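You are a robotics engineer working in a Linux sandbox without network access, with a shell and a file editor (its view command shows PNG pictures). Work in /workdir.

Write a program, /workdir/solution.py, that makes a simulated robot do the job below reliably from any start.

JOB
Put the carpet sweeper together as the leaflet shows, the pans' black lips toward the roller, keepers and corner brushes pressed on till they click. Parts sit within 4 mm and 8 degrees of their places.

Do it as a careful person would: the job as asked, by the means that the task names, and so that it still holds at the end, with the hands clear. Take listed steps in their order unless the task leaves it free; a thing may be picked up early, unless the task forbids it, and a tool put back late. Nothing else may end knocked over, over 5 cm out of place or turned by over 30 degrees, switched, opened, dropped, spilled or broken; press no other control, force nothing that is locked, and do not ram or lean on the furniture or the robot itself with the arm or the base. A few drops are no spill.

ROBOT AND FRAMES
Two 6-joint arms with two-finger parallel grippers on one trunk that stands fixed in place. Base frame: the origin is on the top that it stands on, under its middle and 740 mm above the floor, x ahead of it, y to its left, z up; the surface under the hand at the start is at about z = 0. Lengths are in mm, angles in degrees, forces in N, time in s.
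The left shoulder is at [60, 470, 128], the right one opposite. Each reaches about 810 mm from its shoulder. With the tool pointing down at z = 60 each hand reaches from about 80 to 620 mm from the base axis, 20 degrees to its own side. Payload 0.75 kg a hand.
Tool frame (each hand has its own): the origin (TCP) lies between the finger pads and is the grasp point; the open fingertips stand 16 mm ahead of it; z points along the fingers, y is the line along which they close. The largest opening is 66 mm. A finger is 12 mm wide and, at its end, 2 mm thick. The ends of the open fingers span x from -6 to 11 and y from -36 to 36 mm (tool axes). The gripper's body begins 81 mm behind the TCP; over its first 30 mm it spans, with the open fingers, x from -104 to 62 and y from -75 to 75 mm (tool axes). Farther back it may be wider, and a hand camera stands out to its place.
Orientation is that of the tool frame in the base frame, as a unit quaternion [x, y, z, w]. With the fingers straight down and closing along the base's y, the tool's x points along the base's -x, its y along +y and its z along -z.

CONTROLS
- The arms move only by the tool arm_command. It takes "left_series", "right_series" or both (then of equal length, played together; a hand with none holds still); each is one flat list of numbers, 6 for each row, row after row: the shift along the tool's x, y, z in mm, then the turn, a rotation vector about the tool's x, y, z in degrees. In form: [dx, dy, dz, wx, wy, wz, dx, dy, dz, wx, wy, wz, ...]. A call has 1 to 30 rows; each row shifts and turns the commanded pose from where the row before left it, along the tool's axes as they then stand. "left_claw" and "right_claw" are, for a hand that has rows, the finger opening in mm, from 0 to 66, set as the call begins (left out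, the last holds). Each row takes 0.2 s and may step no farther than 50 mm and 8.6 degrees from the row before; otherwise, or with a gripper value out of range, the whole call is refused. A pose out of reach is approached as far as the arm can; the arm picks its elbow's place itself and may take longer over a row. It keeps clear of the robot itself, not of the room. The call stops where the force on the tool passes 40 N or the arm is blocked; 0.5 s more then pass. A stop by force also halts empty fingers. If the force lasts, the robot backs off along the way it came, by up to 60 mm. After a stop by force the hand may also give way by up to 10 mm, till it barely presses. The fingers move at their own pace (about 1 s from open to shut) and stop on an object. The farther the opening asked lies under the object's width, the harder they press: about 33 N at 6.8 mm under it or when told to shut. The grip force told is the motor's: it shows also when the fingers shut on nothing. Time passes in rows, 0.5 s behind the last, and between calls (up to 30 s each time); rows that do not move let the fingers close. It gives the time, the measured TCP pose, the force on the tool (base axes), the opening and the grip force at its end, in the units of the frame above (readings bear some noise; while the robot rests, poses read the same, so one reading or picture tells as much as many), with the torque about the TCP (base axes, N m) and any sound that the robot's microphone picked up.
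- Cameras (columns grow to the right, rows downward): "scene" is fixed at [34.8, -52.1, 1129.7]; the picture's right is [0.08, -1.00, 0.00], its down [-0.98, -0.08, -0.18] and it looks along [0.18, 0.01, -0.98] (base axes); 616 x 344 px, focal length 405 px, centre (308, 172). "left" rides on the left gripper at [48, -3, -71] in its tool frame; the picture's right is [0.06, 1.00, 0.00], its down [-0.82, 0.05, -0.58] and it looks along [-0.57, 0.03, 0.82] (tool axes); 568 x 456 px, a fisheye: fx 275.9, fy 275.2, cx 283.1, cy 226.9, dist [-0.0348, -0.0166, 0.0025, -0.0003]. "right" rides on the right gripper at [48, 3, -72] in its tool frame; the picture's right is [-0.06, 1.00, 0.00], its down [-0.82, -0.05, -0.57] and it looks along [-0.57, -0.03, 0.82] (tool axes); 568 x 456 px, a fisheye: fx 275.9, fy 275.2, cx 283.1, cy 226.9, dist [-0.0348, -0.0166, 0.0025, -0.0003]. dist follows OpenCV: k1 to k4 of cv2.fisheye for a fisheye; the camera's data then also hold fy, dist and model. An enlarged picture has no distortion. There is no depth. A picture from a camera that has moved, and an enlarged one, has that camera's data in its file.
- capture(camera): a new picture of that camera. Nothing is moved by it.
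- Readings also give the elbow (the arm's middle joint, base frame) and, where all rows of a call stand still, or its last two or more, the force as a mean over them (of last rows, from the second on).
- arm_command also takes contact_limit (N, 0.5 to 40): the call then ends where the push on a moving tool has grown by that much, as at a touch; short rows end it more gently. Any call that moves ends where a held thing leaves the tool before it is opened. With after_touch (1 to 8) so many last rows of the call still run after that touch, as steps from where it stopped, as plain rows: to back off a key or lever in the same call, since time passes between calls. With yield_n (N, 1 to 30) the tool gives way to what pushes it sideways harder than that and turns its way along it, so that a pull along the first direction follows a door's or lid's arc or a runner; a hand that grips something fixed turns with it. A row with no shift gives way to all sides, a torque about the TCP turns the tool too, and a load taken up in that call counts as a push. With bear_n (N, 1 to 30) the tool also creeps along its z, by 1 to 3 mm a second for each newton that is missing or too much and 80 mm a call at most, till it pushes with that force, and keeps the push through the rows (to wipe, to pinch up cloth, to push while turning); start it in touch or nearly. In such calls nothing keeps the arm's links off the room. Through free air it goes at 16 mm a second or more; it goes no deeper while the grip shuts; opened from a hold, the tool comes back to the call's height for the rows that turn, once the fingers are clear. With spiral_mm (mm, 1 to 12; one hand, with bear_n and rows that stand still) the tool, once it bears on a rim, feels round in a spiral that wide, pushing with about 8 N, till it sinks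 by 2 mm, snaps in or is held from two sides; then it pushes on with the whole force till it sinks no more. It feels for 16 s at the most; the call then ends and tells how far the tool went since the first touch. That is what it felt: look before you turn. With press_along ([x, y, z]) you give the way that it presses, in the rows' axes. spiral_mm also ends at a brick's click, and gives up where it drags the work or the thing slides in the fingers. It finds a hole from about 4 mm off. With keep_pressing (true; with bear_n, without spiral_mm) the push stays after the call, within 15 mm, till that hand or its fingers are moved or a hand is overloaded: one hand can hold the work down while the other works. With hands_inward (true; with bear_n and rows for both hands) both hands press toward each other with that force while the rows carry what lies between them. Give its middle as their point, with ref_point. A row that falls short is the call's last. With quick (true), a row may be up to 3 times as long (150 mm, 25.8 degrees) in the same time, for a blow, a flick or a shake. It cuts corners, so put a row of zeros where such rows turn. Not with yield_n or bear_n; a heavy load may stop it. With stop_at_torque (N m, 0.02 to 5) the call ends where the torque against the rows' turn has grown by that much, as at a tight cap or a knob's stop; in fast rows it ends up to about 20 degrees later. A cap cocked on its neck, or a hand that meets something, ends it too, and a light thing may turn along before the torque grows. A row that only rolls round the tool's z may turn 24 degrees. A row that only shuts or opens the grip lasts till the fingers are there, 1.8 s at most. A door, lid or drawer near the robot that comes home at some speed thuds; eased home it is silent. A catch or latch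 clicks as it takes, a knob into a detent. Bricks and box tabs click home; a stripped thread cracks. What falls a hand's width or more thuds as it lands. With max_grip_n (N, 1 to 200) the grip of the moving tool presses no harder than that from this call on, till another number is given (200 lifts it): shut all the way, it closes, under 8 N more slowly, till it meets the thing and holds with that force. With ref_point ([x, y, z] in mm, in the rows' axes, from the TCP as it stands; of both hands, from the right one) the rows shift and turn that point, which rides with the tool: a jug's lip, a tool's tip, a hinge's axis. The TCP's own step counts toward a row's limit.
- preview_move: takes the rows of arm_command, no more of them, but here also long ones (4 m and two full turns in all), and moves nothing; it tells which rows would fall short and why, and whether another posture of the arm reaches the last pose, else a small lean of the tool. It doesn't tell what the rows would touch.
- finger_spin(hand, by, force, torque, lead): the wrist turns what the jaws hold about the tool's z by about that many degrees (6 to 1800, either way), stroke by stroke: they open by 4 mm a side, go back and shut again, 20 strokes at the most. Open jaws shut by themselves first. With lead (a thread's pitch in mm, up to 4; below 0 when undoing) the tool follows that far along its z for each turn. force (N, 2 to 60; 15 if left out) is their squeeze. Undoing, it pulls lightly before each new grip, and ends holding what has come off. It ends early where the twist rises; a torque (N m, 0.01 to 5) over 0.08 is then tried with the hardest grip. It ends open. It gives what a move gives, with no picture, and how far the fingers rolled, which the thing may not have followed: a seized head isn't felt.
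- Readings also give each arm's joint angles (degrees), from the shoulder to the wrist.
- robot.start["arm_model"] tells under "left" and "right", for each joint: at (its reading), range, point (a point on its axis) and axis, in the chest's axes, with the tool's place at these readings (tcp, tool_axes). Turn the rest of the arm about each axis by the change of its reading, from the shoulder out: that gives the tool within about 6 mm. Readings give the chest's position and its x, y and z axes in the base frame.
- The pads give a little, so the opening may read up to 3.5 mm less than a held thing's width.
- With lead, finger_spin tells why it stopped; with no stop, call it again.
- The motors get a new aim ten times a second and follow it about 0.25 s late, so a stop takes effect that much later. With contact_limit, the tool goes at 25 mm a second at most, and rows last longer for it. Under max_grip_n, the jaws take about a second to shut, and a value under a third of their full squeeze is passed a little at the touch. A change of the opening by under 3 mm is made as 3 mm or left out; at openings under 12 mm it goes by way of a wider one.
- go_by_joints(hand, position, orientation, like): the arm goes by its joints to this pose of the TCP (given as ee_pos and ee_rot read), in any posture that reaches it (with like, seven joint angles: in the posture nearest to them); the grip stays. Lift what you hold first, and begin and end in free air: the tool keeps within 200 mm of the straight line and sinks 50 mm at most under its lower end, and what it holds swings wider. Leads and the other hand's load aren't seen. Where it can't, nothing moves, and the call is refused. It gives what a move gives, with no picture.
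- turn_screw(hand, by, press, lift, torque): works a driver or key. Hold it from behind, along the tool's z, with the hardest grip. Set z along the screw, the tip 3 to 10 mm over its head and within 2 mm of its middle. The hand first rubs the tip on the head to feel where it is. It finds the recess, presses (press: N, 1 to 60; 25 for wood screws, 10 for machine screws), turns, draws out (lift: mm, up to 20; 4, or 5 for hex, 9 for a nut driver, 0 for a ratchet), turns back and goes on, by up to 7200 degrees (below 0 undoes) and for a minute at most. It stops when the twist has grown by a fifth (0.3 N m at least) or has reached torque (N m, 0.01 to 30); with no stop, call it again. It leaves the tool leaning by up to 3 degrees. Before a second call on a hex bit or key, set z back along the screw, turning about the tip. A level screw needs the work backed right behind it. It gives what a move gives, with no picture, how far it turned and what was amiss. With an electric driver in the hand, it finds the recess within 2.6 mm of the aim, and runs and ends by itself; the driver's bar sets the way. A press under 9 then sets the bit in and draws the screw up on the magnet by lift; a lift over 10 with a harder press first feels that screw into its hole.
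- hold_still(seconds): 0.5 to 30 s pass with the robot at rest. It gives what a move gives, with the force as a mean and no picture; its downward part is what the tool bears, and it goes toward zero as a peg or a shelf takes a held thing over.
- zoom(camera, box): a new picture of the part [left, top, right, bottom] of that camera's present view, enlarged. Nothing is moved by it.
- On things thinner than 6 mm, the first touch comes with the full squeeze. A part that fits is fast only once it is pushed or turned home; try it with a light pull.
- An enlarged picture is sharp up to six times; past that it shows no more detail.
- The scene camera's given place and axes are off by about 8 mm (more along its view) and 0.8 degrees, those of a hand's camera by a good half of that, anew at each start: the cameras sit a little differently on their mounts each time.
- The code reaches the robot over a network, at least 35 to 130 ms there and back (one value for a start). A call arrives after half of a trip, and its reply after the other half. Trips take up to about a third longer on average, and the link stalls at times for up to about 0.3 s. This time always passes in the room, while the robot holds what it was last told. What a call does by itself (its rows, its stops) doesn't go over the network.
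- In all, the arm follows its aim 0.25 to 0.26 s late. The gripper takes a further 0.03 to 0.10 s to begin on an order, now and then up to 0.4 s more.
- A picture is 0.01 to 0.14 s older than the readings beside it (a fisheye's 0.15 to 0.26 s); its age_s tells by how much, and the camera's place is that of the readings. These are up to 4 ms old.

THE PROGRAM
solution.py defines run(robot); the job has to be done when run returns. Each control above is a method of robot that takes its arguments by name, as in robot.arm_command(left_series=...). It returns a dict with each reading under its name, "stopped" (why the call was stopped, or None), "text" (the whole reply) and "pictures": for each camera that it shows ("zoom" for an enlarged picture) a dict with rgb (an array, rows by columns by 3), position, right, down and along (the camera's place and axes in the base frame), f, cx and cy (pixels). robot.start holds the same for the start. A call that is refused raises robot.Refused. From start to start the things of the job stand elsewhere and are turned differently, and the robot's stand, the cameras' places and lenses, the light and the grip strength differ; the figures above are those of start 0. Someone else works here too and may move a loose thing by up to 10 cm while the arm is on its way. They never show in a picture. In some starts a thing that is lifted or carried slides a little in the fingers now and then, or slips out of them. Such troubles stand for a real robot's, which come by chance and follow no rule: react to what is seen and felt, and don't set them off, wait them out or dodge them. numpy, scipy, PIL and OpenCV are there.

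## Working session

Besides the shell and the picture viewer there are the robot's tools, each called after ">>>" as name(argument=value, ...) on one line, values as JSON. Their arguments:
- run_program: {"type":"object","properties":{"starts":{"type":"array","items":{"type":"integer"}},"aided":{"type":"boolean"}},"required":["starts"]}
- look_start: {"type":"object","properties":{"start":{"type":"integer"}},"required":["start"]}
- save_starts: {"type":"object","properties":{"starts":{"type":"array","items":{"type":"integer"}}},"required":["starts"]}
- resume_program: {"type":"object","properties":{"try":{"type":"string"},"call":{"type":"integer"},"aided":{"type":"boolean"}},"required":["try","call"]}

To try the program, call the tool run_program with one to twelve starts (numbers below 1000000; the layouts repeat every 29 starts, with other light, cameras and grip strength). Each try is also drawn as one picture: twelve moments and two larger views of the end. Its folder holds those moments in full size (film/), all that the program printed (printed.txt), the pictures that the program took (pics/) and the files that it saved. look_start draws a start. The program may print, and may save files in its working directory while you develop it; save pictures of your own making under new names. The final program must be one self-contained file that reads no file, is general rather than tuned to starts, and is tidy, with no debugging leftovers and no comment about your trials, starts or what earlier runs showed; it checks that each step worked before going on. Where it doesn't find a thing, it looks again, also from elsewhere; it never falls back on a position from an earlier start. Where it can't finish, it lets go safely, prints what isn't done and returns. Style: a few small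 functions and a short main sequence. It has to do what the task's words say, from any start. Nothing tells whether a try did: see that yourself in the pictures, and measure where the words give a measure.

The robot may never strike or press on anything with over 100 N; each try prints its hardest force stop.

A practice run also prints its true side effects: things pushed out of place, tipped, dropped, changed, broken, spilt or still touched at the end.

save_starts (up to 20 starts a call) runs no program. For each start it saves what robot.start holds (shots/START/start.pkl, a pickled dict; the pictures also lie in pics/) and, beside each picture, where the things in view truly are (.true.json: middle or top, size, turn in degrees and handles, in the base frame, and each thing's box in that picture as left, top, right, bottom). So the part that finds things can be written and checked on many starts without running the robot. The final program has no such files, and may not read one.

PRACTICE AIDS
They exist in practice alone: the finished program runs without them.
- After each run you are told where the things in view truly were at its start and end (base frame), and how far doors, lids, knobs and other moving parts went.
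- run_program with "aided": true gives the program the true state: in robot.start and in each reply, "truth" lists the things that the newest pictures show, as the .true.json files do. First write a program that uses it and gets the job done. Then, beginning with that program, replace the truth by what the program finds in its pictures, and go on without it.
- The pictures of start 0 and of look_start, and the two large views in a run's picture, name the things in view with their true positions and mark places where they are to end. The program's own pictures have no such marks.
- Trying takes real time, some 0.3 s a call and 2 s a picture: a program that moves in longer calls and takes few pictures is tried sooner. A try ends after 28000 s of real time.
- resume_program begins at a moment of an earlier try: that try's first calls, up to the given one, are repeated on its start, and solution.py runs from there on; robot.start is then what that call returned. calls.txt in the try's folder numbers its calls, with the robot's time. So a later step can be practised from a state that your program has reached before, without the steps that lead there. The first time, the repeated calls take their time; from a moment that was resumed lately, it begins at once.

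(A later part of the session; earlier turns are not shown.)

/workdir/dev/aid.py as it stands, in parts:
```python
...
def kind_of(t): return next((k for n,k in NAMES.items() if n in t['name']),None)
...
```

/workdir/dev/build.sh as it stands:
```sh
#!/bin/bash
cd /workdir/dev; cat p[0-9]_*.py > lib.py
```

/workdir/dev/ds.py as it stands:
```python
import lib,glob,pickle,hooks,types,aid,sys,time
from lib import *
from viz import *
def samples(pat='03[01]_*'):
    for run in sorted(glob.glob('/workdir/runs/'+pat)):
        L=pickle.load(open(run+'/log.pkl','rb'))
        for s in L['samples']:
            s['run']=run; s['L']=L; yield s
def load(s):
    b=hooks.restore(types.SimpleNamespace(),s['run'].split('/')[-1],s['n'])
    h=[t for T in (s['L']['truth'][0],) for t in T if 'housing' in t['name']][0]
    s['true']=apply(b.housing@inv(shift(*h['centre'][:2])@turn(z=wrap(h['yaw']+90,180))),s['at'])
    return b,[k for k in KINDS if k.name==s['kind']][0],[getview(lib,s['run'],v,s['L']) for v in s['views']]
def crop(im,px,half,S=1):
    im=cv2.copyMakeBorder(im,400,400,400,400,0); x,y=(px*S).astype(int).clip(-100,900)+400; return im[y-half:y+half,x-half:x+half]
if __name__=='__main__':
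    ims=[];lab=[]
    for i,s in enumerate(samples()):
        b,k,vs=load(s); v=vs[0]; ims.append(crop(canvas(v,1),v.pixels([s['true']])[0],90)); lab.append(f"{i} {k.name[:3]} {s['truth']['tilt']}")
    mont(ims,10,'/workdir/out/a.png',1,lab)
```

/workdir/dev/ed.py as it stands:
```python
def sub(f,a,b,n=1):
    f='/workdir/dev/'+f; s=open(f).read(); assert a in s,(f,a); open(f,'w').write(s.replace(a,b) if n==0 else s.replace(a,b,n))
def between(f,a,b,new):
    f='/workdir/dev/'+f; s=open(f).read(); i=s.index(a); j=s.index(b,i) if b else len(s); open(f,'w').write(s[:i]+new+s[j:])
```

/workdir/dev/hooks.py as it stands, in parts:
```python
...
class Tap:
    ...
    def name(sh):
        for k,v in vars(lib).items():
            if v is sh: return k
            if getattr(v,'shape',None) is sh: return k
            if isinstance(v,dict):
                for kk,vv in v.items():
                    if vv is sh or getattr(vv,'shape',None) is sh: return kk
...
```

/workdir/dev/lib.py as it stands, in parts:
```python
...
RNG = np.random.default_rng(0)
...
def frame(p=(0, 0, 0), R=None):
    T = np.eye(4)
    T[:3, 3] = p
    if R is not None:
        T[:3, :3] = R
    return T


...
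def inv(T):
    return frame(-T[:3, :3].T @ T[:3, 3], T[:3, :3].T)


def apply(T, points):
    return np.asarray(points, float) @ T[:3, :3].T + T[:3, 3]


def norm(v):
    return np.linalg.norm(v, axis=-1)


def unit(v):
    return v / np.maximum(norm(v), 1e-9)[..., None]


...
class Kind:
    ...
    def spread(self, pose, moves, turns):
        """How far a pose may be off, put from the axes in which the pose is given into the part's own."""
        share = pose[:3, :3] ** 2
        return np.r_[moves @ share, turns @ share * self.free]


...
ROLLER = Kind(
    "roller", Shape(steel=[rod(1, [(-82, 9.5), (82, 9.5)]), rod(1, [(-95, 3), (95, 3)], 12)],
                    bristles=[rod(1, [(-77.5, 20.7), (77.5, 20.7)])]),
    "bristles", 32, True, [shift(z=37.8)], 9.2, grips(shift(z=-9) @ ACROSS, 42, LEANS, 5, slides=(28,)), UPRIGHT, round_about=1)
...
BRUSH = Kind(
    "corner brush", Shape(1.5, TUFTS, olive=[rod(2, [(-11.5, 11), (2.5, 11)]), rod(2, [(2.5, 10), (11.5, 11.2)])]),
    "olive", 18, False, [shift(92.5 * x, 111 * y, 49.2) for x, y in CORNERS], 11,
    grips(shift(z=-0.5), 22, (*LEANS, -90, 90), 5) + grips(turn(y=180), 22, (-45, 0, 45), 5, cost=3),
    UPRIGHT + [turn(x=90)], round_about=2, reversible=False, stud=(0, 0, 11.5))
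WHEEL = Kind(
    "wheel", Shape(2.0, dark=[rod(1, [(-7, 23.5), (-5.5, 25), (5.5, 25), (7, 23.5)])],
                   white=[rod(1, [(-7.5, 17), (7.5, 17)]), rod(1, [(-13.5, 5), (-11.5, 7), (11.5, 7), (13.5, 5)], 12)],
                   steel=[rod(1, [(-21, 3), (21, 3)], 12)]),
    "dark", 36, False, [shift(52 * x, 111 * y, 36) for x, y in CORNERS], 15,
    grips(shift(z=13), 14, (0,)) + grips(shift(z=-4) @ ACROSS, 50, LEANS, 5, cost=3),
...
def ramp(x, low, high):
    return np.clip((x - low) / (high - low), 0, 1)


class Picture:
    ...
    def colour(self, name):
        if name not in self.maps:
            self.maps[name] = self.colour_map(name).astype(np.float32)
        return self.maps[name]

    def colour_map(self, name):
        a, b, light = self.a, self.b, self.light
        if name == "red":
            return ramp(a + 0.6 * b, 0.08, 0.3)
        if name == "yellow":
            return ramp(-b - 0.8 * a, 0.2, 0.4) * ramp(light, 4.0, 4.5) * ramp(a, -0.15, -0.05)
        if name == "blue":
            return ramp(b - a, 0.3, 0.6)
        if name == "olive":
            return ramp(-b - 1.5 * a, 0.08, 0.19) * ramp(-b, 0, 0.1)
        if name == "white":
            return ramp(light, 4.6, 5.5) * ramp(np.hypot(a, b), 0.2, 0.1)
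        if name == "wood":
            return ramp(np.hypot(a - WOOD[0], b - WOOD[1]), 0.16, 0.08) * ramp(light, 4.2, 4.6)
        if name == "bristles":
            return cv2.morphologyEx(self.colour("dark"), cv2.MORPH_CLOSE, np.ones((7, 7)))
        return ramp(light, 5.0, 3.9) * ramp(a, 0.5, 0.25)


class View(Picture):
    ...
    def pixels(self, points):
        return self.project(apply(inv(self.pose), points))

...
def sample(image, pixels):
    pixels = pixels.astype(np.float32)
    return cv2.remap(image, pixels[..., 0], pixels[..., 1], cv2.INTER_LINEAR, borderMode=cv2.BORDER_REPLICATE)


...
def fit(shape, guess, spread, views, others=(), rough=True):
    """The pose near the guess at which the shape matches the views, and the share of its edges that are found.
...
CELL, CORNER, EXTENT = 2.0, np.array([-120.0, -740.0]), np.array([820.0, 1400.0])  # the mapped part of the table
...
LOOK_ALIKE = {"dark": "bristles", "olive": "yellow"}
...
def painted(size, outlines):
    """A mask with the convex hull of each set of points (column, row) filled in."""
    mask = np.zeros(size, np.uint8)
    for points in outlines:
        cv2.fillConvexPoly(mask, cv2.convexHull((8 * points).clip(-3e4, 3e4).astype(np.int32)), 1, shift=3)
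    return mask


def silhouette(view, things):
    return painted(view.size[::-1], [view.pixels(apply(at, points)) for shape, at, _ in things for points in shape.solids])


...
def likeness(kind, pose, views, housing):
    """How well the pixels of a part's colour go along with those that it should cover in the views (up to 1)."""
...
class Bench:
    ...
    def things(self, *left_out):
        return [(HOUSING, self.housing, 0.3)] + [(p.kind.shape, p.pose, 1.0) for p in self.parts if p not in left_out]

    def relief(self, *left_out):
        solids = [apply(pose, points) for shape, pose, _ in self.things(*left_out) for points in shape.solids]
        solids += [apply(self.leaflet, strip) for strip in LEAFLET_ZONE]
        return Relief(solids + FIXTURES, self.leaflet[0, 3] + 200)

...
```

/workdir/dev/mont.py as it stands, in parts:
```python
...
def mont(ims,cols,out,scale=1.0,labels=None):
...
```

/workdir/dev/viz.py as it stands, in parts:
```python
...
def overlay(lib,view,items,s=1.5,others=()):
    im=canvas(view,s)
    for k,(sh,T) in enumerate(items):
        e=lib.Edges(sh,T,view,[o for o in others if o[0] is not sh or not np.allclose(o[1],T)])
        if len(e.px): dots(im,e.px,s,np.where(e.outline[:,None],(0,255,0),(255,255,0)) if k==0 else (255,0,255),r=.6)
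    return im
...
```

View /workdir/out/a.png

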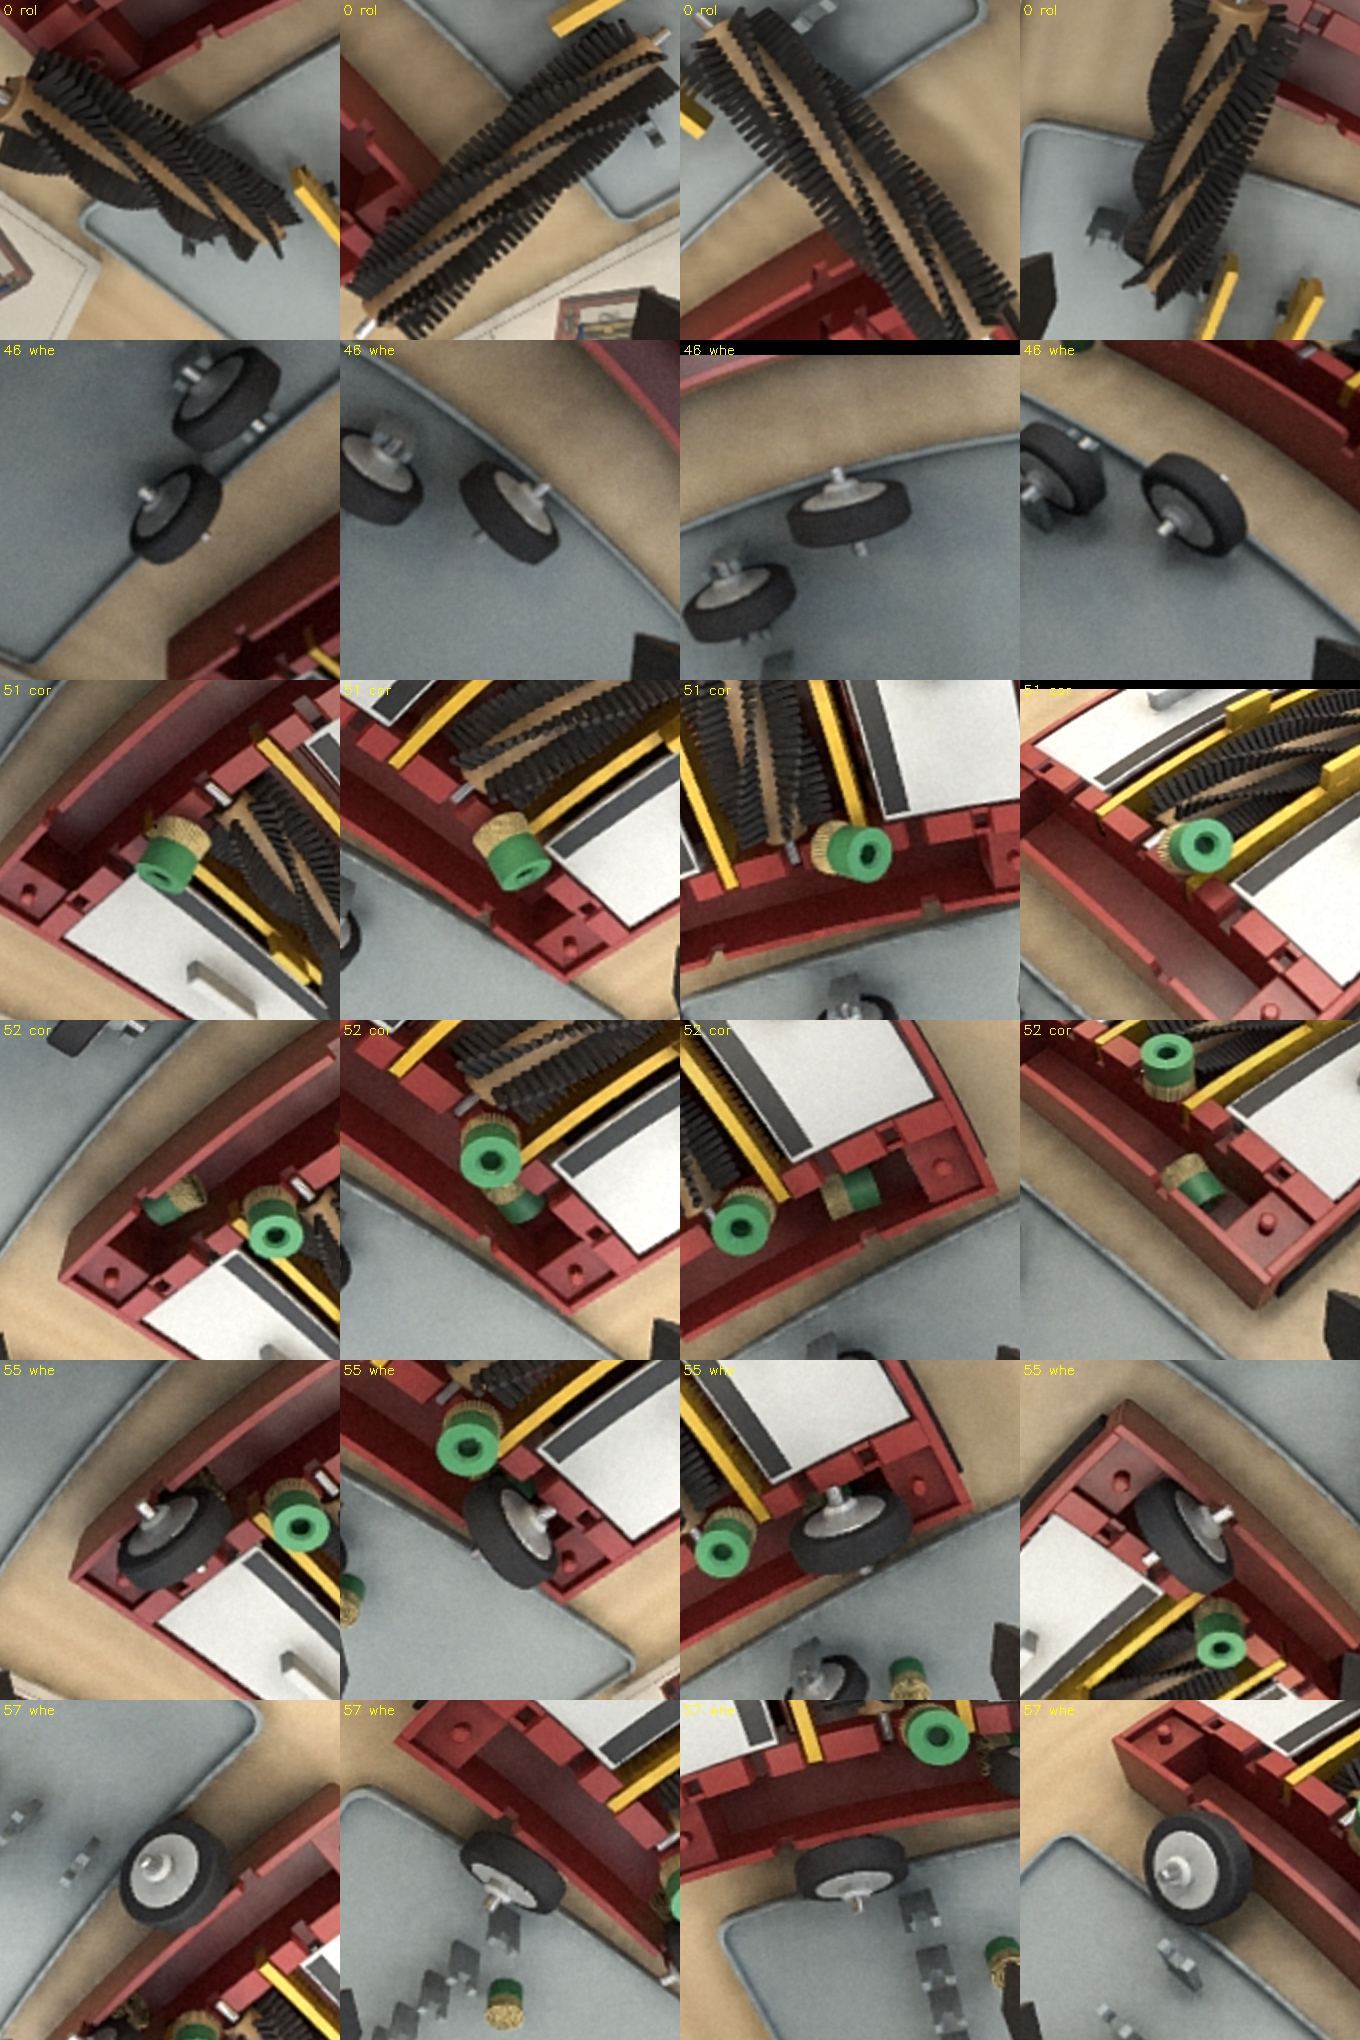

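```bash
cd /workdir/dev; export OMP_NUM_THREADS=1 OPENBLAS_NUM_THREADS=1; cat > loc.py <<'EOF'
from lib import *
import lib
SPACE = np.moveaxis(np.mgrid[-150:151:2.5, -150:151:2.5, -10:121:2.5], 0, -1)  # the cells round a point on the table

def colour_votes(bench, kind, views, cells):
    """For each cell in space, how much the views agree that it has the kind's colour; known things count against."""
    alike = [Solids for Solids in ()]
    known = [apply(pose, points) for shape, pose, _ in bench.things() for points, paint in zip(shape.solids, shape.paints)
             if paint in (kind.colour, LOOK_ALIKE.get(kind.colour))]
    votes = 0
    for view in views:
        unsure = painted(view.size[::-1], map(view.pixels, known)) | silhouette(view, view.hidden)
        unsure[[0, -1]] = unsure[:, [0, -1]] = 1
        image = np.where(cv2.dilate(unsure, np.ones((5, 5))), np.float32(0.35), view.colour(kind.colour))
        votes += sample(image, view.pixels(cells.reshape(-1, 3)).reshape(len(cells), -1, 2)).reshape(cells.shape[:3]) / len(views)
    ground = bench.relief().heights[0][tuple(np.moveaxis((cells[..., :2] - CORNER).clip(0, EXTENT - 1).astype(int), -1, 0))]
    return np.where(cells[..., 2] < ground - 3, 0, votes ** 2)


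def likely_poses(kind, votes, cells, count=8):
    """Distinct poses in which a part covers the cells that have most votes."""
    def worth(field, places, turns):
        index = ((places[:, None] + probes @ turns.as_matrix().swapaxes(1, 2) - cells[0, 0, 0]) / 2.5).round().astype(int)
        return field[tuple(np.moveaxis(index.clip(0, np.array(field.shape) - 1), -1, 0))] @ weights

    shape = kind.shape
    i = RNG.choice(np.flatnonzero((shape.colour == kind.colour) & ~shape.marked), 150)
    out = unit(shape.a[i] + shape.b[i])
    probes, weights = np.vstack([shape.p[i] - out, shape.p[i] + 6 * out]), np.repeat([1, -0.5], len(i)) / len(i)
    chance = votes.ravel().astype(float) ** 4 + 1e-12
    a, b = RNG.choice(cells.reshape(-1, 3), (2, 3000), p=chance / chance.sum())
    along = unit(b - a + 1e-3)
    side = unit(np.cross(along, RNG.normal(size=a.shape)))
    places, turns = (a + b) / 2 if kind.long else a, Rotation.from_matrix(np.stack([side, along, np.cross(side, along)], -1))
    scale = np.array([8, 3, 8]) if kind.long else np.array([8,8,8])
    for blur, keep, size in ((2, 1000, 6), (1.2, 400, 3), (0.7, 200, 1.5)):
        field = ndimage.gaussian_filter(votes, blur)
        best = np.argsort(-(value := worth(field, places, turns)))[:keep]
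        places, turns, value = places[best], turns[best], value[best]
        for _ in range(30):
            moves = RNG.normal(size=(2, keep, 3)) * size * RNG.uniform(0.2, 1.2, (2,keep, 1))
            new = places + moves[0], turns * Rotation.from_rotvec(moves[1] * 24/scale, degrees=True)
            better = (score := worth(field, *new)) > value
            places[better], turns[better], value[better] = new[0][better], new[1][better], score[better]
    poses = []
    for i in np.argsort(-value):
        pose = frame(places[i], turns[i].as_matrix())
        if len(poses) < count and not any(same_pose(kind, pose, other) for other,_ in poses):
            poses.append((pose,value[i]))
    return poses

def same_pose(kind,a,b):
    ends = kind.shape.p[::len(kind.shape.p)//12]
    return norm(apply(inv(a) @ b, np.zeros(3))) < 12 and (np.trace((inv(a) @ b @ kind.turns)[:, :3, :3], axis1=1, axis2=2) > 1+2*np.cos(np.radians(25))).any()

def locate(bench, kind, views, point):
    cells = SPACE + point * [1, 1, 0]
    out=[]
    for guess,v in likely_poses(kind, colour_votes(bench, kind, views, cells), cells):
        pose, share = fit(kind.shape, guess, kind.spread(guess, (3,3,3),(5,5,5)), views, bench.things())
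        out.append((share*likeness(kind,pose,views,bench.housing),share,v,pose))
    return out
EOF
cat > t70.py <<'EOF'
from ds import *
import loc,time
sel=[int(a) for a in sys.argv[1:]]
for i,s in enumerate(samples()):
    if sel and i not in sel: continue
    b,k,vs=load(s); t0=time.time()
    out=loc.locate(b,k,vs,s['aim'])
    sc,sh,v,T=max(out,key=lambda o:o[0])
    off=s['true']-s['at']
    ts=[t for t in s['all'] if aid.kind_of(t) is k]
    t=min(ts,key=lambda t:norm(np.array(t['centre'])+off-T[:3,3]))
    print(i,k.name[:6],'%.1fs'%(time.time()-t0),'score %.2f share %.2f v %.2f'%(sc,sh,v),'err',(T[:3,3]-off-t['centre']).round(),'tilt',round(np.degrees(np.arccos(T[2,2]))),t['tilt'],'ypitch',round(np.degrees(np.arcsin(T[2,1]))),'' if t is s['truth'] or t['centre']==s['truth']['centre'] else 'OTHER',np.round([o[0] for o in out],2),flush=True)
    pickle.dump(out,open(f'/workdir/out/loc_{i}.pkl','wb'))
EOF
python t70.py $(seq 0 2 60) > /workdir/out/l0.txt 2>&1 & python t70.py $(seq 1 2 59) > /workdir/out/l1.txt 2>&1; wait; sort -n /workdir/out/l[01].txt
```

```text
0 roller 2.0s score 0.67 share 0.89 v 0.62 err [1. 0. 0.] tilt 26 27 ypitch 22  [0.67 0.67 0.66]
1 comb 3.8s score 0.82 share 0.93 v 0.48 err [-0. -0.  1.] tilt 19 19 ypitch 19  [0.82 0.38 0.35 0.82 0.6  0.81 0.41 0.27]
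2 comb 3.5s score 0.87 share 0.95 v 0.64 err [ 1. -1.  1.] tilt 57 56 ypitch 21  [0.87 0.86 0.3  0.45 0.49 0.46 0.18 0.16]
3 pan 3.7s score 0.27 share 0.42 v 0.46 err [ 5. -1. -6.] tilt 109 9 ypitch 1  [0.19 0.27 0.12 0.13 0.11 0.09 0.12 0.1 ]
4 pan 3.8s score 0.21 share 0.46 v 0.48 err [-11.   8. -14.] tilt 116 27 ypitch 4  [0.21 0.18 0.13 0.05 0.06 0.11 0.08 0.05]
5 corner 1.9s score 0.38 share 0.58 v 0.70 err [-2. -1.  4.] tilt 16 86 ypitch 16  [0.38 0.36 0.34 0.35 0.29 0.37]
6 corner 1.9s score 0.35 share 0.50 v 0.70 err [-3.  0.  3.] tilt 136 86 ypitch 14 OTHER [0.27 0.33 0.33 0.27 0.2  0.35]
7 wheel 2.6s score 0.58 share 0.72 v 0.38 err [0. 1. 2.] tilt 76 34 ypitch 0  [ 0.02  0.58 -0.05  0.02  0.03  0.01  0.02  0.03]
8 wheel 2.7s score 0.57 share 0.77 v 0.35 err [-2. -1.  3.] tilt 105 97 ypitch 64  [0.57 0.57 0.56 0.18 0.29]
9 wheel 2.8s score 0.69 share 0.81 v 0.39 err [-2. -0.  2.] tilt 96 109 ypitch 57  [0.69 0.69 0.02 0.   0.03 0.01 0.01 0.52]
10 wheel 3.3s score 0.65 share 0.81 v 0.26 err [-1.  0.  2.] tilt 87 109 ypitch -57 OTHER [0.53 0.57 0.54 0.48 0.12 0.43 0.14 0.65]
11 keeper 3.0s score 0.59 share 0.80 v 0.35 err [-0. -1.  3.] tilt 174 170 ypitch 1  [0.58 0.27 0.58 0.24 0.42 0.5  0.59 0.4 ]
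12 keeper 3.0s score 0.67 share 0.90 v 0.37 err [-0. -1.  2.] tilt 86 84 ypitch -9  [0.09 0.67 0.4  0.36 0.15 0.13 0.12 0.25]
13 roller 1.6s score 0.75 share 0.91 v 0.61 err [ 1. -1.  1.] tilt 75 11 ypitch 0  [0.75 0.74]
14 comb 3.9s score 0.64 share 0.76 v 0.50 err [-1.  0.  0.] tilt 9 9 ypitch -9  [0.64 0.35 0.63 0.33 0.62 0.48 0.52 0.33]
15 comb 3.9s score 0.69 share 0.80 v 0.50 err [-1. -1.  1.] tilt 1 0 ypitch 0  [0.61 0.68 0.45 0.69 0.35 0.62 0.35 0.65]
16 pan 3.9s score 0.26 share 0.52 v 0.26 err [ 15.   1. -13.] tilt 120 30 ypitch 4  [0.25 0.17 0.1  0.17 0.16 0.26 0.11 0.04]
17 pan 3.7s score 0.31 share 0.56 v 0.25 err [  7.  -1. -10.] tilt 152 30 ypitch -4 OTHER [0.12 0.04 0.13 0.11 0.31 0.13 0.01 0.19]
18 corner 2.6s score 0.56 share 0.71 v 0.53 err [ 1. -1.  1.] tilt 2 0 ypitch -1  [0.49 0.55 0.45 0.53 0.53 0.56 0.42 0.51]
19 corner 2.2s score 0.53 share 0.67 v 0.51 err [-3.  2. -0.] tilt 39 86 ypitch -37  [0.53 0.49 0.27 0.28 0.31 0.35 0.38 0.31]
20 corner 2.6s score 0.54 share 0.68 v 0.53 err [ 1. -1.  2.] tilt 1 0 ypitch -1  [0.45 0.46 0.52 0.5  0.54 0.42 0.31 0.27]
21 corner 2.6s score 0.15 share 0.48 v 0.50 err [ 47. 112.  46.] tilt 109 87 ypitch -34  [0.12 0.11 0.08 0.14 0.09 0.15 0.08 0.09]
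22 wheel 2.7s score 0.67 share 0.81 v 0.49 err [-0. -1.  1.] tilt 81 61 ypitch 57  [0.67 0.67 0.66 0.67]
23 wheel 3.7s score 0.12 share 0.37 v 0.56 err [-29. -39. -45.] tilt 122 89 ypitch 18  [0.05 0.12 0.02 0.1  0.08 0.08 0.06 0.07]
24 wheel 2.6s score 0.62 share 0.77 v 0.53 err [1. 1. 1.] tilt 119 61 ypitch -57 OTHER [0.56 0.62 0.19 0.16 0.03 0.03]
25 wheel 2.8s score 0.57 share 0.76 v 0.55 err [-0. -0.  1.] tilt 108 62 ypitch -57 OTHER [0.39 0.17 0.57 0.15 0.53 0.39]
26 keeper 3.1s score 0.61 share 0.82 v 0.32 err [-2.  1.  0.] tilt 83 86 ypitch 9  [0.6  0.25 0.26 0.16 0.14 0.61 0.36 0.18]
27 keeper 2.9s score 0.68 share 0.79 v 0.51 err [-1.  0.  3.] tilt 159 159 ypitch -18 OTHER [0.68 0.19 0.22 0.21 0.67 0.38 0.18 0.17]
28 roller 1.6s score 0.67 share 0.87 v 0.52 err [-1.  0.  1.] tilt 128 98 ypitch -19  [0.67 0.67]
29 comb 4.5s score 0.81 share 0.88 v 0.56 err [0. 1. 1.] tilt 88 88 ypitch -18  [0.8  0.12 0.13 0.24 0.17 0.27 0.17 0.81]
30 comb 4.1s score 0.84 share 0.91 v 0.56 err [ 0. -0.  3.] tilt 84 82 ypitch -6  [0.17 0.22 0.83 0.2  0.84 0.09 0.18 0.15]
31 pan 4.0s score 0.29 share 0.44 v 0.37 err [ 6.  1. -9.] tilt 146 30 ypitch -5  [0.21 0.23 0.18 0.17 0.1  0.29 0.16 0.1 ]
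32 pan 4.8s score 0.10 share 0.32 v 0.25 err [137. 167.  -8.] tilt 145 59 ypitch 32  [0.04 0.06 0.09 0.02 0.06 0.1  0.06 0.03]
33 corner 2.6s score 0.25 share 0.62 v 0.66 err [-136.   58.   12.] tilt 90 86 ypitch 80  [0.17 0.18 0.24 0.19 0.2  0.25 0.22 0.11]
34 corner 2.3s score 0.46 share 0.63 v 0.49 err [ 1.  2. -4.] tilt 23 98 ypitch 4  [0.46 0.29 0.37 0.29 0.24 0.35 0.4  0.36]
35 corner 2.6s score 0.46 share 0.61 v 0.71 err [-1.  2.  0.] tilt 6 86 ypitch 6  [0.38 0.33 0.46 0.4  0.4  0.32 0.45 0.36]
36 wheel 3.9s score 0.17 share 0.47 v 0.48 err [ 52.   4. -16.] tilt 57 90 ypitch 5  [0.13 0.12 0.16 0.16 0.13 0.13 0.12 0.17]
37 wheel 4.1s score 0.17 share 0.49 v 0.46 err [ 31.  38. -14.] tilt 149 90 ypitch 31 OTHER [0.13 0.13 0.08 0.16 0.13 0.12 0.17 0.17]
38 wheel 4.1s score 0.56 share 0.80 v 0.42 err [-2. -0.  1.] tilt 129 43 ypitch -44  [0.55 0.56 0.54 0.05 0.51 0.21 0.01 0.12]
39 wheel 4.2s score 0.42 share 0.71 v 0.42 err [-2.  0.  1.] tilt 115 120 ypitch 27  [0.42 0.11 0.42 0.22 0.42 0.06 0.05 0.24]
40 keeper 3.8s score 0.64 share 0.77 v 0.43 err [-0.  1.  2.] tilt 163 163 ypitch 17  [0.54 0.34 0.28 0.44 0.64 0.53 0.63 0.24]
41 keeper 3.4s score 0.82 share 0.95 v 0.51 err [-0.  0.  0.] tilt 22 23 ypitch -16  [0.81 0.5  0.59 0.82 0.54 0.33 0.3  0.29]
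42 corner 2.7s score 0.68 share 0.82 v 0.51 err [-0.  1.  1.] tilt 9 8 ypitch -1  [0.66 0.63 0.26 0.66 0.68 0.64 0.26 0.29]
43 corner 2.3s score 0.50 share 0.69 v 0.73 err [ 2. -2. -0.] tilt 171 86 ypitch -6  [0.5  0.44 0.44 0.36 0.3  0.35 0.35 0.38]
44 corner 2.7s score 0.68 share 0.81 v 0.55 err [-1.  0.  1.] tilt 7 8 ypitch 1 OTHER [0.64 0.67 0.67 0.62 0.68 0.27 0.68 0.49]
45 corner 2.8s score 0.71 share 0.84 v 0.59 err [-1.  1.  1.] tilt 6 8 ypitch -6 OTHER [0.71 0.47 0.7  0.63 0.65 0.32 0.68 0.3 ]
46 wheel 2.2s score 0.50 share 0.70 v 0.59 err [-1.  1.  3.] tilt 179 10 ypitch 0  [0.5  0.09]
47 wheel 4.2s score 0.53 share 0.80 v 0.20 err [0. 1. 2.] tilt 60 73 ypitch 59  [0.53 0.52 0.52 0.06 0.13 0.52 0.04 0.08]
48 wheel 2.0s score 0.57 share 0.72 v 0.58 err [0. 2. 1.] tilt 129 10 ypitch 1 OTHER [0.57 0.47]
49 wheel 2.1s score 0.54 share 0.70 v 0.54 err [1. 1. 2.] tilt 105 11 ypitch -1 OTHER [0.54 0.48]
50 keeper 3.9s score 0.70 share 0.82 v 0.53 err [1. 1. 1.] tilt 9 8 ypitch -9  [0.69 0.7  0.28 0.44 0.23 0.46 0.53 0.41]
51 corner 2.9s score 0.69 share 0.92 v 0.47 err [0. 1. 2.] tilt 139 139 ypitch -33  [0.39 0.27 0.39 0.3  0.24 0.23 0.69 0.35]
52 corner 2.7s score 0.60 share 0.90 v 0.45 err [1. 1. 2.] tilt 180 180 ypitch 0 OTHER [0.57 0.37 0.52 0.6  0.34 0.28 0.36 0.4 ]
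53 corner 2.6s score 0.76 share 0.86 v 0.60 err [0. 2. 3.] tilt 5 0 ypitch -5  [0.68 0.68 0.75 0.74 0.76 0.71 0.67 0.76]
54 corner 3.2s score 0.67 share 0.91 v 0.61 err [-0.  1.  2.] tilt 178 180 ypitch -2 OTHER [0.38 0.47 0.4  0.34 0.67 0.46 0.37 0.3 ]
55 wheel 1.8s score 0.53 share 0.73 v 0.49 err [0. 1. 2.] tilt 101 48 ypitch 0  [0.53]
56 wheel 1.7s score 0.58 share 0.74 v 0.46 err [-1.  1.  3.] tilt 113 3 ypitch 0  [0.58]
57 wheel 4.3s score 0.07 share 0.30 v 0.39 err [-134. -129.   15.] tilt 102 42 ypitch -1  [0.07 0.04 0.04 0.01 0.03 0.05 0.02 0.07]
58 wheel 4.3s score 0.73 share 0.86 v 0.39 err [1. 0. 3.] tilt 60 75 ypitch 57  [0.61 0.49 0.41 0.32 0.73]
59 keeper 4.3s score 0.72 share 0.83 v 0.44 err [-0. -0.  3.] tilt 1 0 ypitch 0  [0.71 0.35 0.71 0.26 0.54 0.7  0.36 0.72]
60 keeper 4.5s score 0.76 share 0.87 v 0.50 err [-0.  1.  2.] tilt 6 6 ypitch -6  [0.76 0.73 0.34 0.31 0.27 0.21 0.52 0.52]
```

```bash
cd /workdir/dev; export OMP_NUM_THREADS=1 OPENBLAS_NUM_THREADS=1; cat > t71.py <<'EOF'
from ds import *
ims=[];lab=[]
sel=[int(a) for a in sys.argv[1:]]
for i,s in enumerate(samples()):
    if i in sel:
        b,k,vs=load(s); out=pickle.load(open(f'/workdir/out/loc_{i}.pkl','rb')); T=max(out,key=lambda o:o[0])[3]
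        h=110 if k.long else 55; S=220/2/h
        for v in vs: ims.append(crop(overlay(lib,v,[(k.shape,T)],S),v.pixels([s['true']])[0],110,S)); lab.append(f"{i} {k.name[:3]}")
        for v in vs[:3]: ims.append(crop(cv2.cvtColor(cv2.resize((v.colour(k.colour)*255).astype(np.uint8),None,fx=S,fy=S),cv2.COLOR_GRAY2BGR),v.pixels([s['true']])[0],110,S)); lab.append('')
mont(ims,7,'/workdir/out/a.png',1,lab)
EOF
python t71.py 3 4 17 31 32 23 36 57 21
```

```text
(no output)
```

View /workdir/out/a.png

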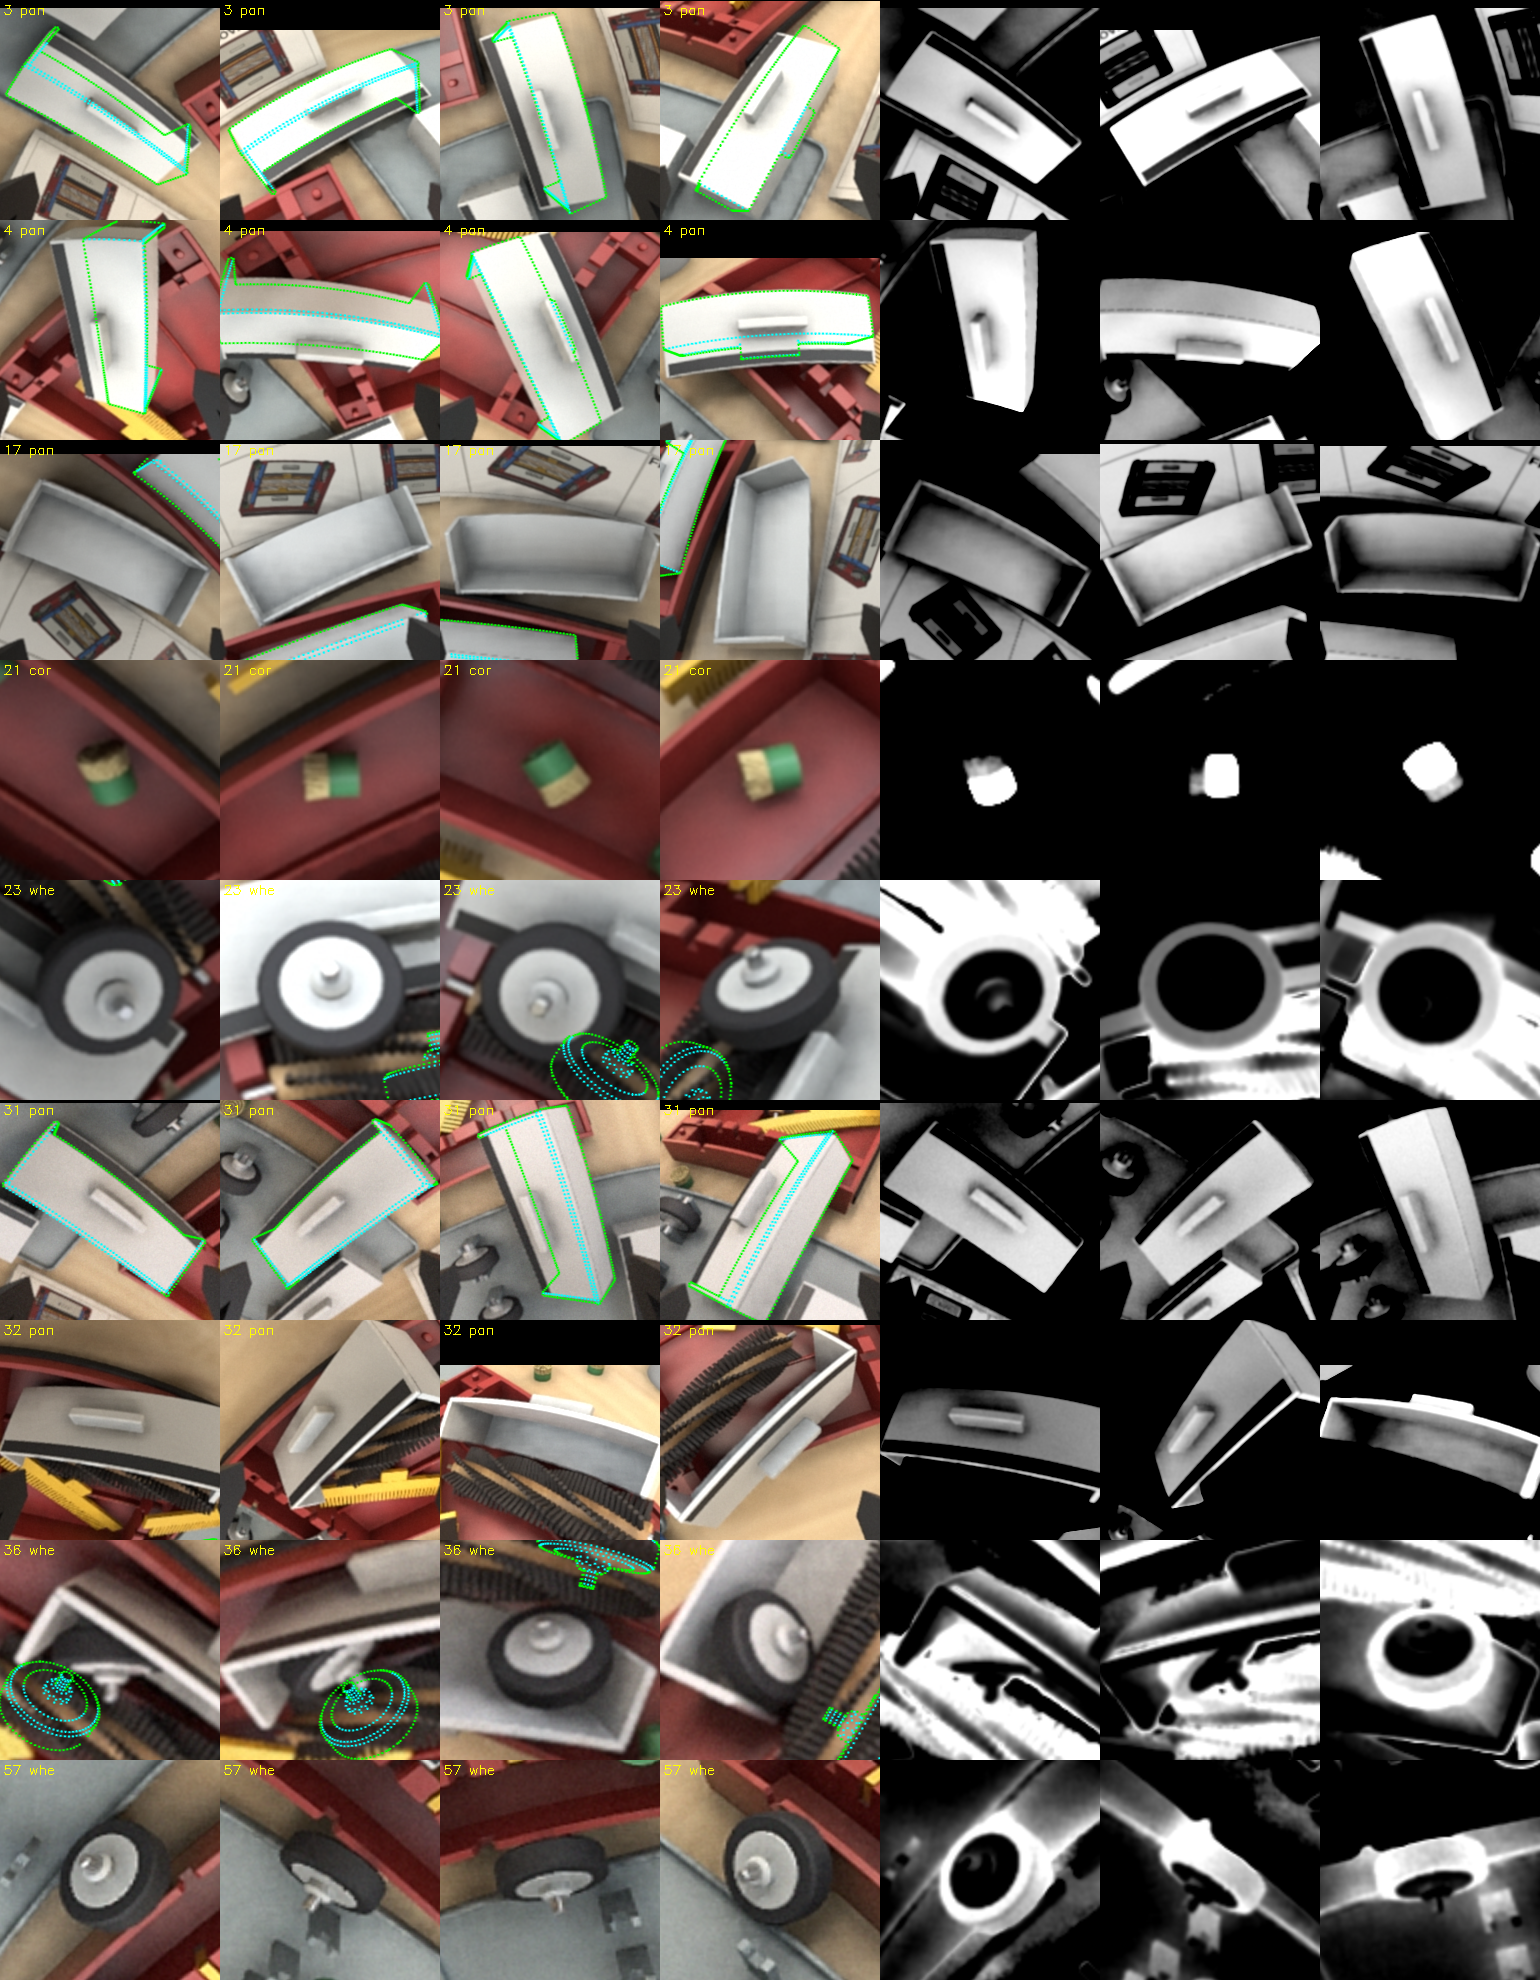

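```bash
cd /workdir/dev; export OMP_NUM_THREADS=1 OPENBLAS_NUM_THREADS=1; python - <<'EOF'
from ed import *
sub('p3_vision.py','''        if name == "white":''','''        if name == "green":
            return ramp(-a, 0.15, 0.35) * ramp(a - b, -0.6, -0.45)
        if name == "white":''')
EOF
./build.sh; cat > loc.py <<'EOF'
from lib import *
import lib
GRAIN=2.5
SPACE = np.moveaxis(np.mgrid[-150:151:GRAIN, -150:151:GRAIN, -10:121:GRAIN], 0, -1)  # the cells round a point on the table

def colour_votes(bench, colour, views, cells):
    """For each cell in space, how well the views agree that it has a colour which no known thing accounts for."""
    known = [apply(pose, points) for shape, pose, _ in bench.things() for points, paint in zip(shape.solids, shape.paints)
             if paint in (colour, LOOK_ALIKE.get(colour))]
    votes = 0
    for view in views:
        unsure = painted(view.size[::-1], map(view.pixels, known)) | silhouette(view, view.hidden)
        unsure[[0, -1]] = unsure[:, [0, -1]] = 1
        image = np.where(cv2.dilate(unsure, np.ones((5, 5))), np.float32(0.35), view.colour(colour))
        votes += sample(image, view.pixels(cells.reshape(-1, 3)).reshape(len(cells), -1, 2)).reshape(cells.shape[:3]) / len(views)
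    ground = bench.relief().heights[0][tuple(np.moveaxis((cells[..., :2] - CORNER).clip(0, EXTENT - 1).astype(int), -1, 0))]
    return np.where(cells[..., 2] < ground - 3, 0, votes ** 2)

def clues(kind):
    """For each colour of a part, points that have it (weight above 0) and points beside them that have not."""
    shape=kind.shape
    which={c:(shape.colour==c)&~shape.marked for c in dict.fromkeys([kind.colour,*shape.paints]) if c!='steel'}
    if kind is BRUSH: which['green']=shape.p[:,2]<2
    for colour,has in which.items():
        i = RNG.choice(np.flatnonzero(has), 100)
        out = unit(shape.a[i] + shape.b[i])
        yield colour, np.vstack([shape.p[i] - out, shape.p[i] + 6 * out])

def likely_poses(kind, found, cells, count=8):
    """Distinct poses in which a part covers the cells that have most votes."""
    def worth(places, turns):
        total=0
        for field,probes,w in fields:
            index = ((places[:, None] + probes @ turns.as_matrix().swapaxes(1, 2) - cells[0, 0, 0]) / GRAIN).round().astype(int)
            total+=w*field[tuple(np.moveaxis(index.clip(0, np.array(field.shape) - 1), -1, 0))] @ np.repeat([1, -0.5], 100) / 100
        return total

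    votes=found[0][0]
    chance = votes.ravel().astype(float) ** 2 + 1e-12
    a, b = RNG.choice(cells.reshape(-1, 3), (2, 6000), p=chance / chance.sum())
    along = unit(b - a + 1e-3)
    side = unit(np.cross(along, RNG.normal(size=a.shape)))
    places, turns = (a + b) / 2 if kind.long else a, Rotation.from_matrix(np.stack([side, along, np.cross(side, along)], -1))
    scale = np.array([8, 3, 8]) if kind.long else np.array([4,4,4])
    for blur, keep, size,apart in ((2, 1000, 6,6), (1.2, 300, 3,10), (0.7, 100, 1.5,15)):
        fields = [(ndimage.gaussian_filter(votes, blur),probes,w) for (votes,probes),w in zip(found,(1,.5))]
        value = worth(places, turns)
        best = distinct(kind,places,turns,value,apart,keep)
        places, turns, value = places[best], turns[best], value[best]
        for _ in range(30):
            moves = RNG.normal(size=(2, len(best), 3)) * size * RNG.uniform(0.2, 1.2, (2,len(best), 1))
            new = places + moves[0], turns * Rotation.from_rotvec(moves[1] * 24/scale, degrees=True)
            better = (score := worth(*new)) > value
            places[better], turns[better], value[better] = new[0][better], new[1][better], score[better]
    return [(frame(places[i], turns[i].as_matrix()),value[i]) for i in distinct(kind,places,turns,value,20,count)]

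def distinct(kind,places,turns,value,apart,count):
    """The best poses, leaving out each that is like a better one."""
    axes=turns.as_matrix().swapaxes(1,2)[:,[kind.round_about] if kind.round_about else [1,2]]
    marks=np.c_[places, 40*np.einsum('nij,nik->nijk',axes,axes).reshape(len(axes),-1)/1.4 if kind in (WHEEL,ROLLER) else 40*axes.reshape(len(axes),-1)]
    order=np.argsort(-value); out=[]
    while len(order) and len(out)<count:
        out.append(order[0]); order=order[norm(marks[order]-marks[order[0]])>apart]
    return out

def locate(bench, kind, views, point):
    cells = SPACE + point * [1, 1, 0]
    out=[]
    for guess,v in likely_poses(kind, [(colour_votes(bench, c, views, cells),p) for c,p in clues(kind)], cells,16):
        pose, share = fit(kind.shape, guess, kind.spread(guess, (4,4,4),(8,8,8)), views, bench.things())
        out.append((share*likeness(kind,pose,views,bench.housing),share,v,pose))
    return out
EOF
sed -i 's/np.round(\[o\[0\] for o in out\],2)/"rank",[n for n,o in enumerate(out) if o[0]>.9*sc]/' t70.py
A="3 4 16 17 31 32 5 6 19 21 33 34 35 43 52 57 23 36 37 47"; python t70.py $(echo $A | cut -d' ' -f1,3,5,7,9,11,13,15,17,19) > /workdir/out/l0.txt 2>&1 & python t70.py $(echo $A | cut -d' ' -f2,4,6,8,10,12,14,16,18,20) > /workdir/out/l1.txt 2>&1; wait; sort -n /workdir/out/l[01].txt
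```

```text
3 pan 9.0s score 0.26 share 0.42 v 0.42 err [ 5. -1. -6.] tilt 109 9 ypitch 1  rank [2]
4 pan 8.2s score 0.28 share 0.42 v 0.46 err [-12.   8. -13.] tilt 64 27 ypitch -3  rank [0, 9]
5 corner 3.2s score 0.58 share 0.72 v 0.72 err [-2. -0.  3.] tilt 87 86 ypitch 20  rank [8]
6 corner 4.1s score 0.52 share 0.67 v 0.73 err [-2. -1.  2.] tilt 97 86 ypitch 33 OTHER rank [5, 6, 8, 9, 11]
16 pan 8.5s score 0.66 share 0.81 v 0.37 err [ 1. -1.  2.] tilt 29 30 ypitch 4  rank [2, 6, 8, 12]
17 pan 8.1s score 0.62 share 0.78 v 0.31 err [ 1. -2.  1.] tilt 28 30 ypitch 4 OTHER rank [13]
19 corner 3.9s score 0.57 share 0.75 v 0.57 err [ 0. -1.  1.] tilt 86 86 ypitch 37  rank [6, 8]
21 corner 4.1s score 0.47 share 0.65 v 0.58 err [ 0. -1.  1.] tilt 94 87 ypitch 54  rank [8, 14]
23 wheel 6.3s score 0.14 share 0.37 v 0.55 err [-29. -60. -47.] tilt 85 89 ypitch 11  rank [2]
31 pan 7.4s score 0.72 share 0.84 v 0.37 err [-2.  0.  0.] tilt 29 30 ypitch 5  rank [2]
32 pan 7.6s score 0.57 share 0.79 v 0.29 err [-0.  1.  0.] tilt 59 59 ypitch -15  rank [5]
33 corner 4.1s score 0.64 share 0.73 v 0.72 err [-0. -1.  0.] tilt 91 86 ypitch 42  rank [9]
34 corner 3.8s score 0.61 share 0.78 v 0.56 err [-1.  0.  2.] tilt 92 98 ypitch -64  rank [8, 10]
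35 corner 3.2s score 0.70 share 0.80 v 0.81 err [-1.  1.  1.] tilt 88 86 ypitch 12  rank [3, 5, 7]
36 wheel 6.4s score 0.18 share 0.48 v 0.48 err [25. 54. -2.] tilt 97 90 ypitch -44  rank [6]
37 wheel 7.0s score 0.20 share 0.44 v 0.45 err [21. 17. -9.] tilt 74 90 ypitch 1 OTHER rank [9]
43 corner 3.9s score 0.62 share 0.73 v 0.80 err [ 1. -1.  1.] tilt 86 86 ypitch -58  rank [5, 7, 10, 13]
47 wheel 6.5s score 0.52 share 0.79 v 0.28 err [0. 1. 2.] tilt 120 73 ypitch -59  rank [0, 3, 4]
52 corner 5.1s score 0.61 share 0.93 v 0.71 err [0. 2. 2.] tilt 179 180 ypitch 0 OTHER rank [0, 1, 4]
57 wheel 5.8s score 0.09 share 0.30 v 0.42 err [-146.   91.   10.] tilt 63 11 ypitch -10 OTHER rank [0, 4]
```

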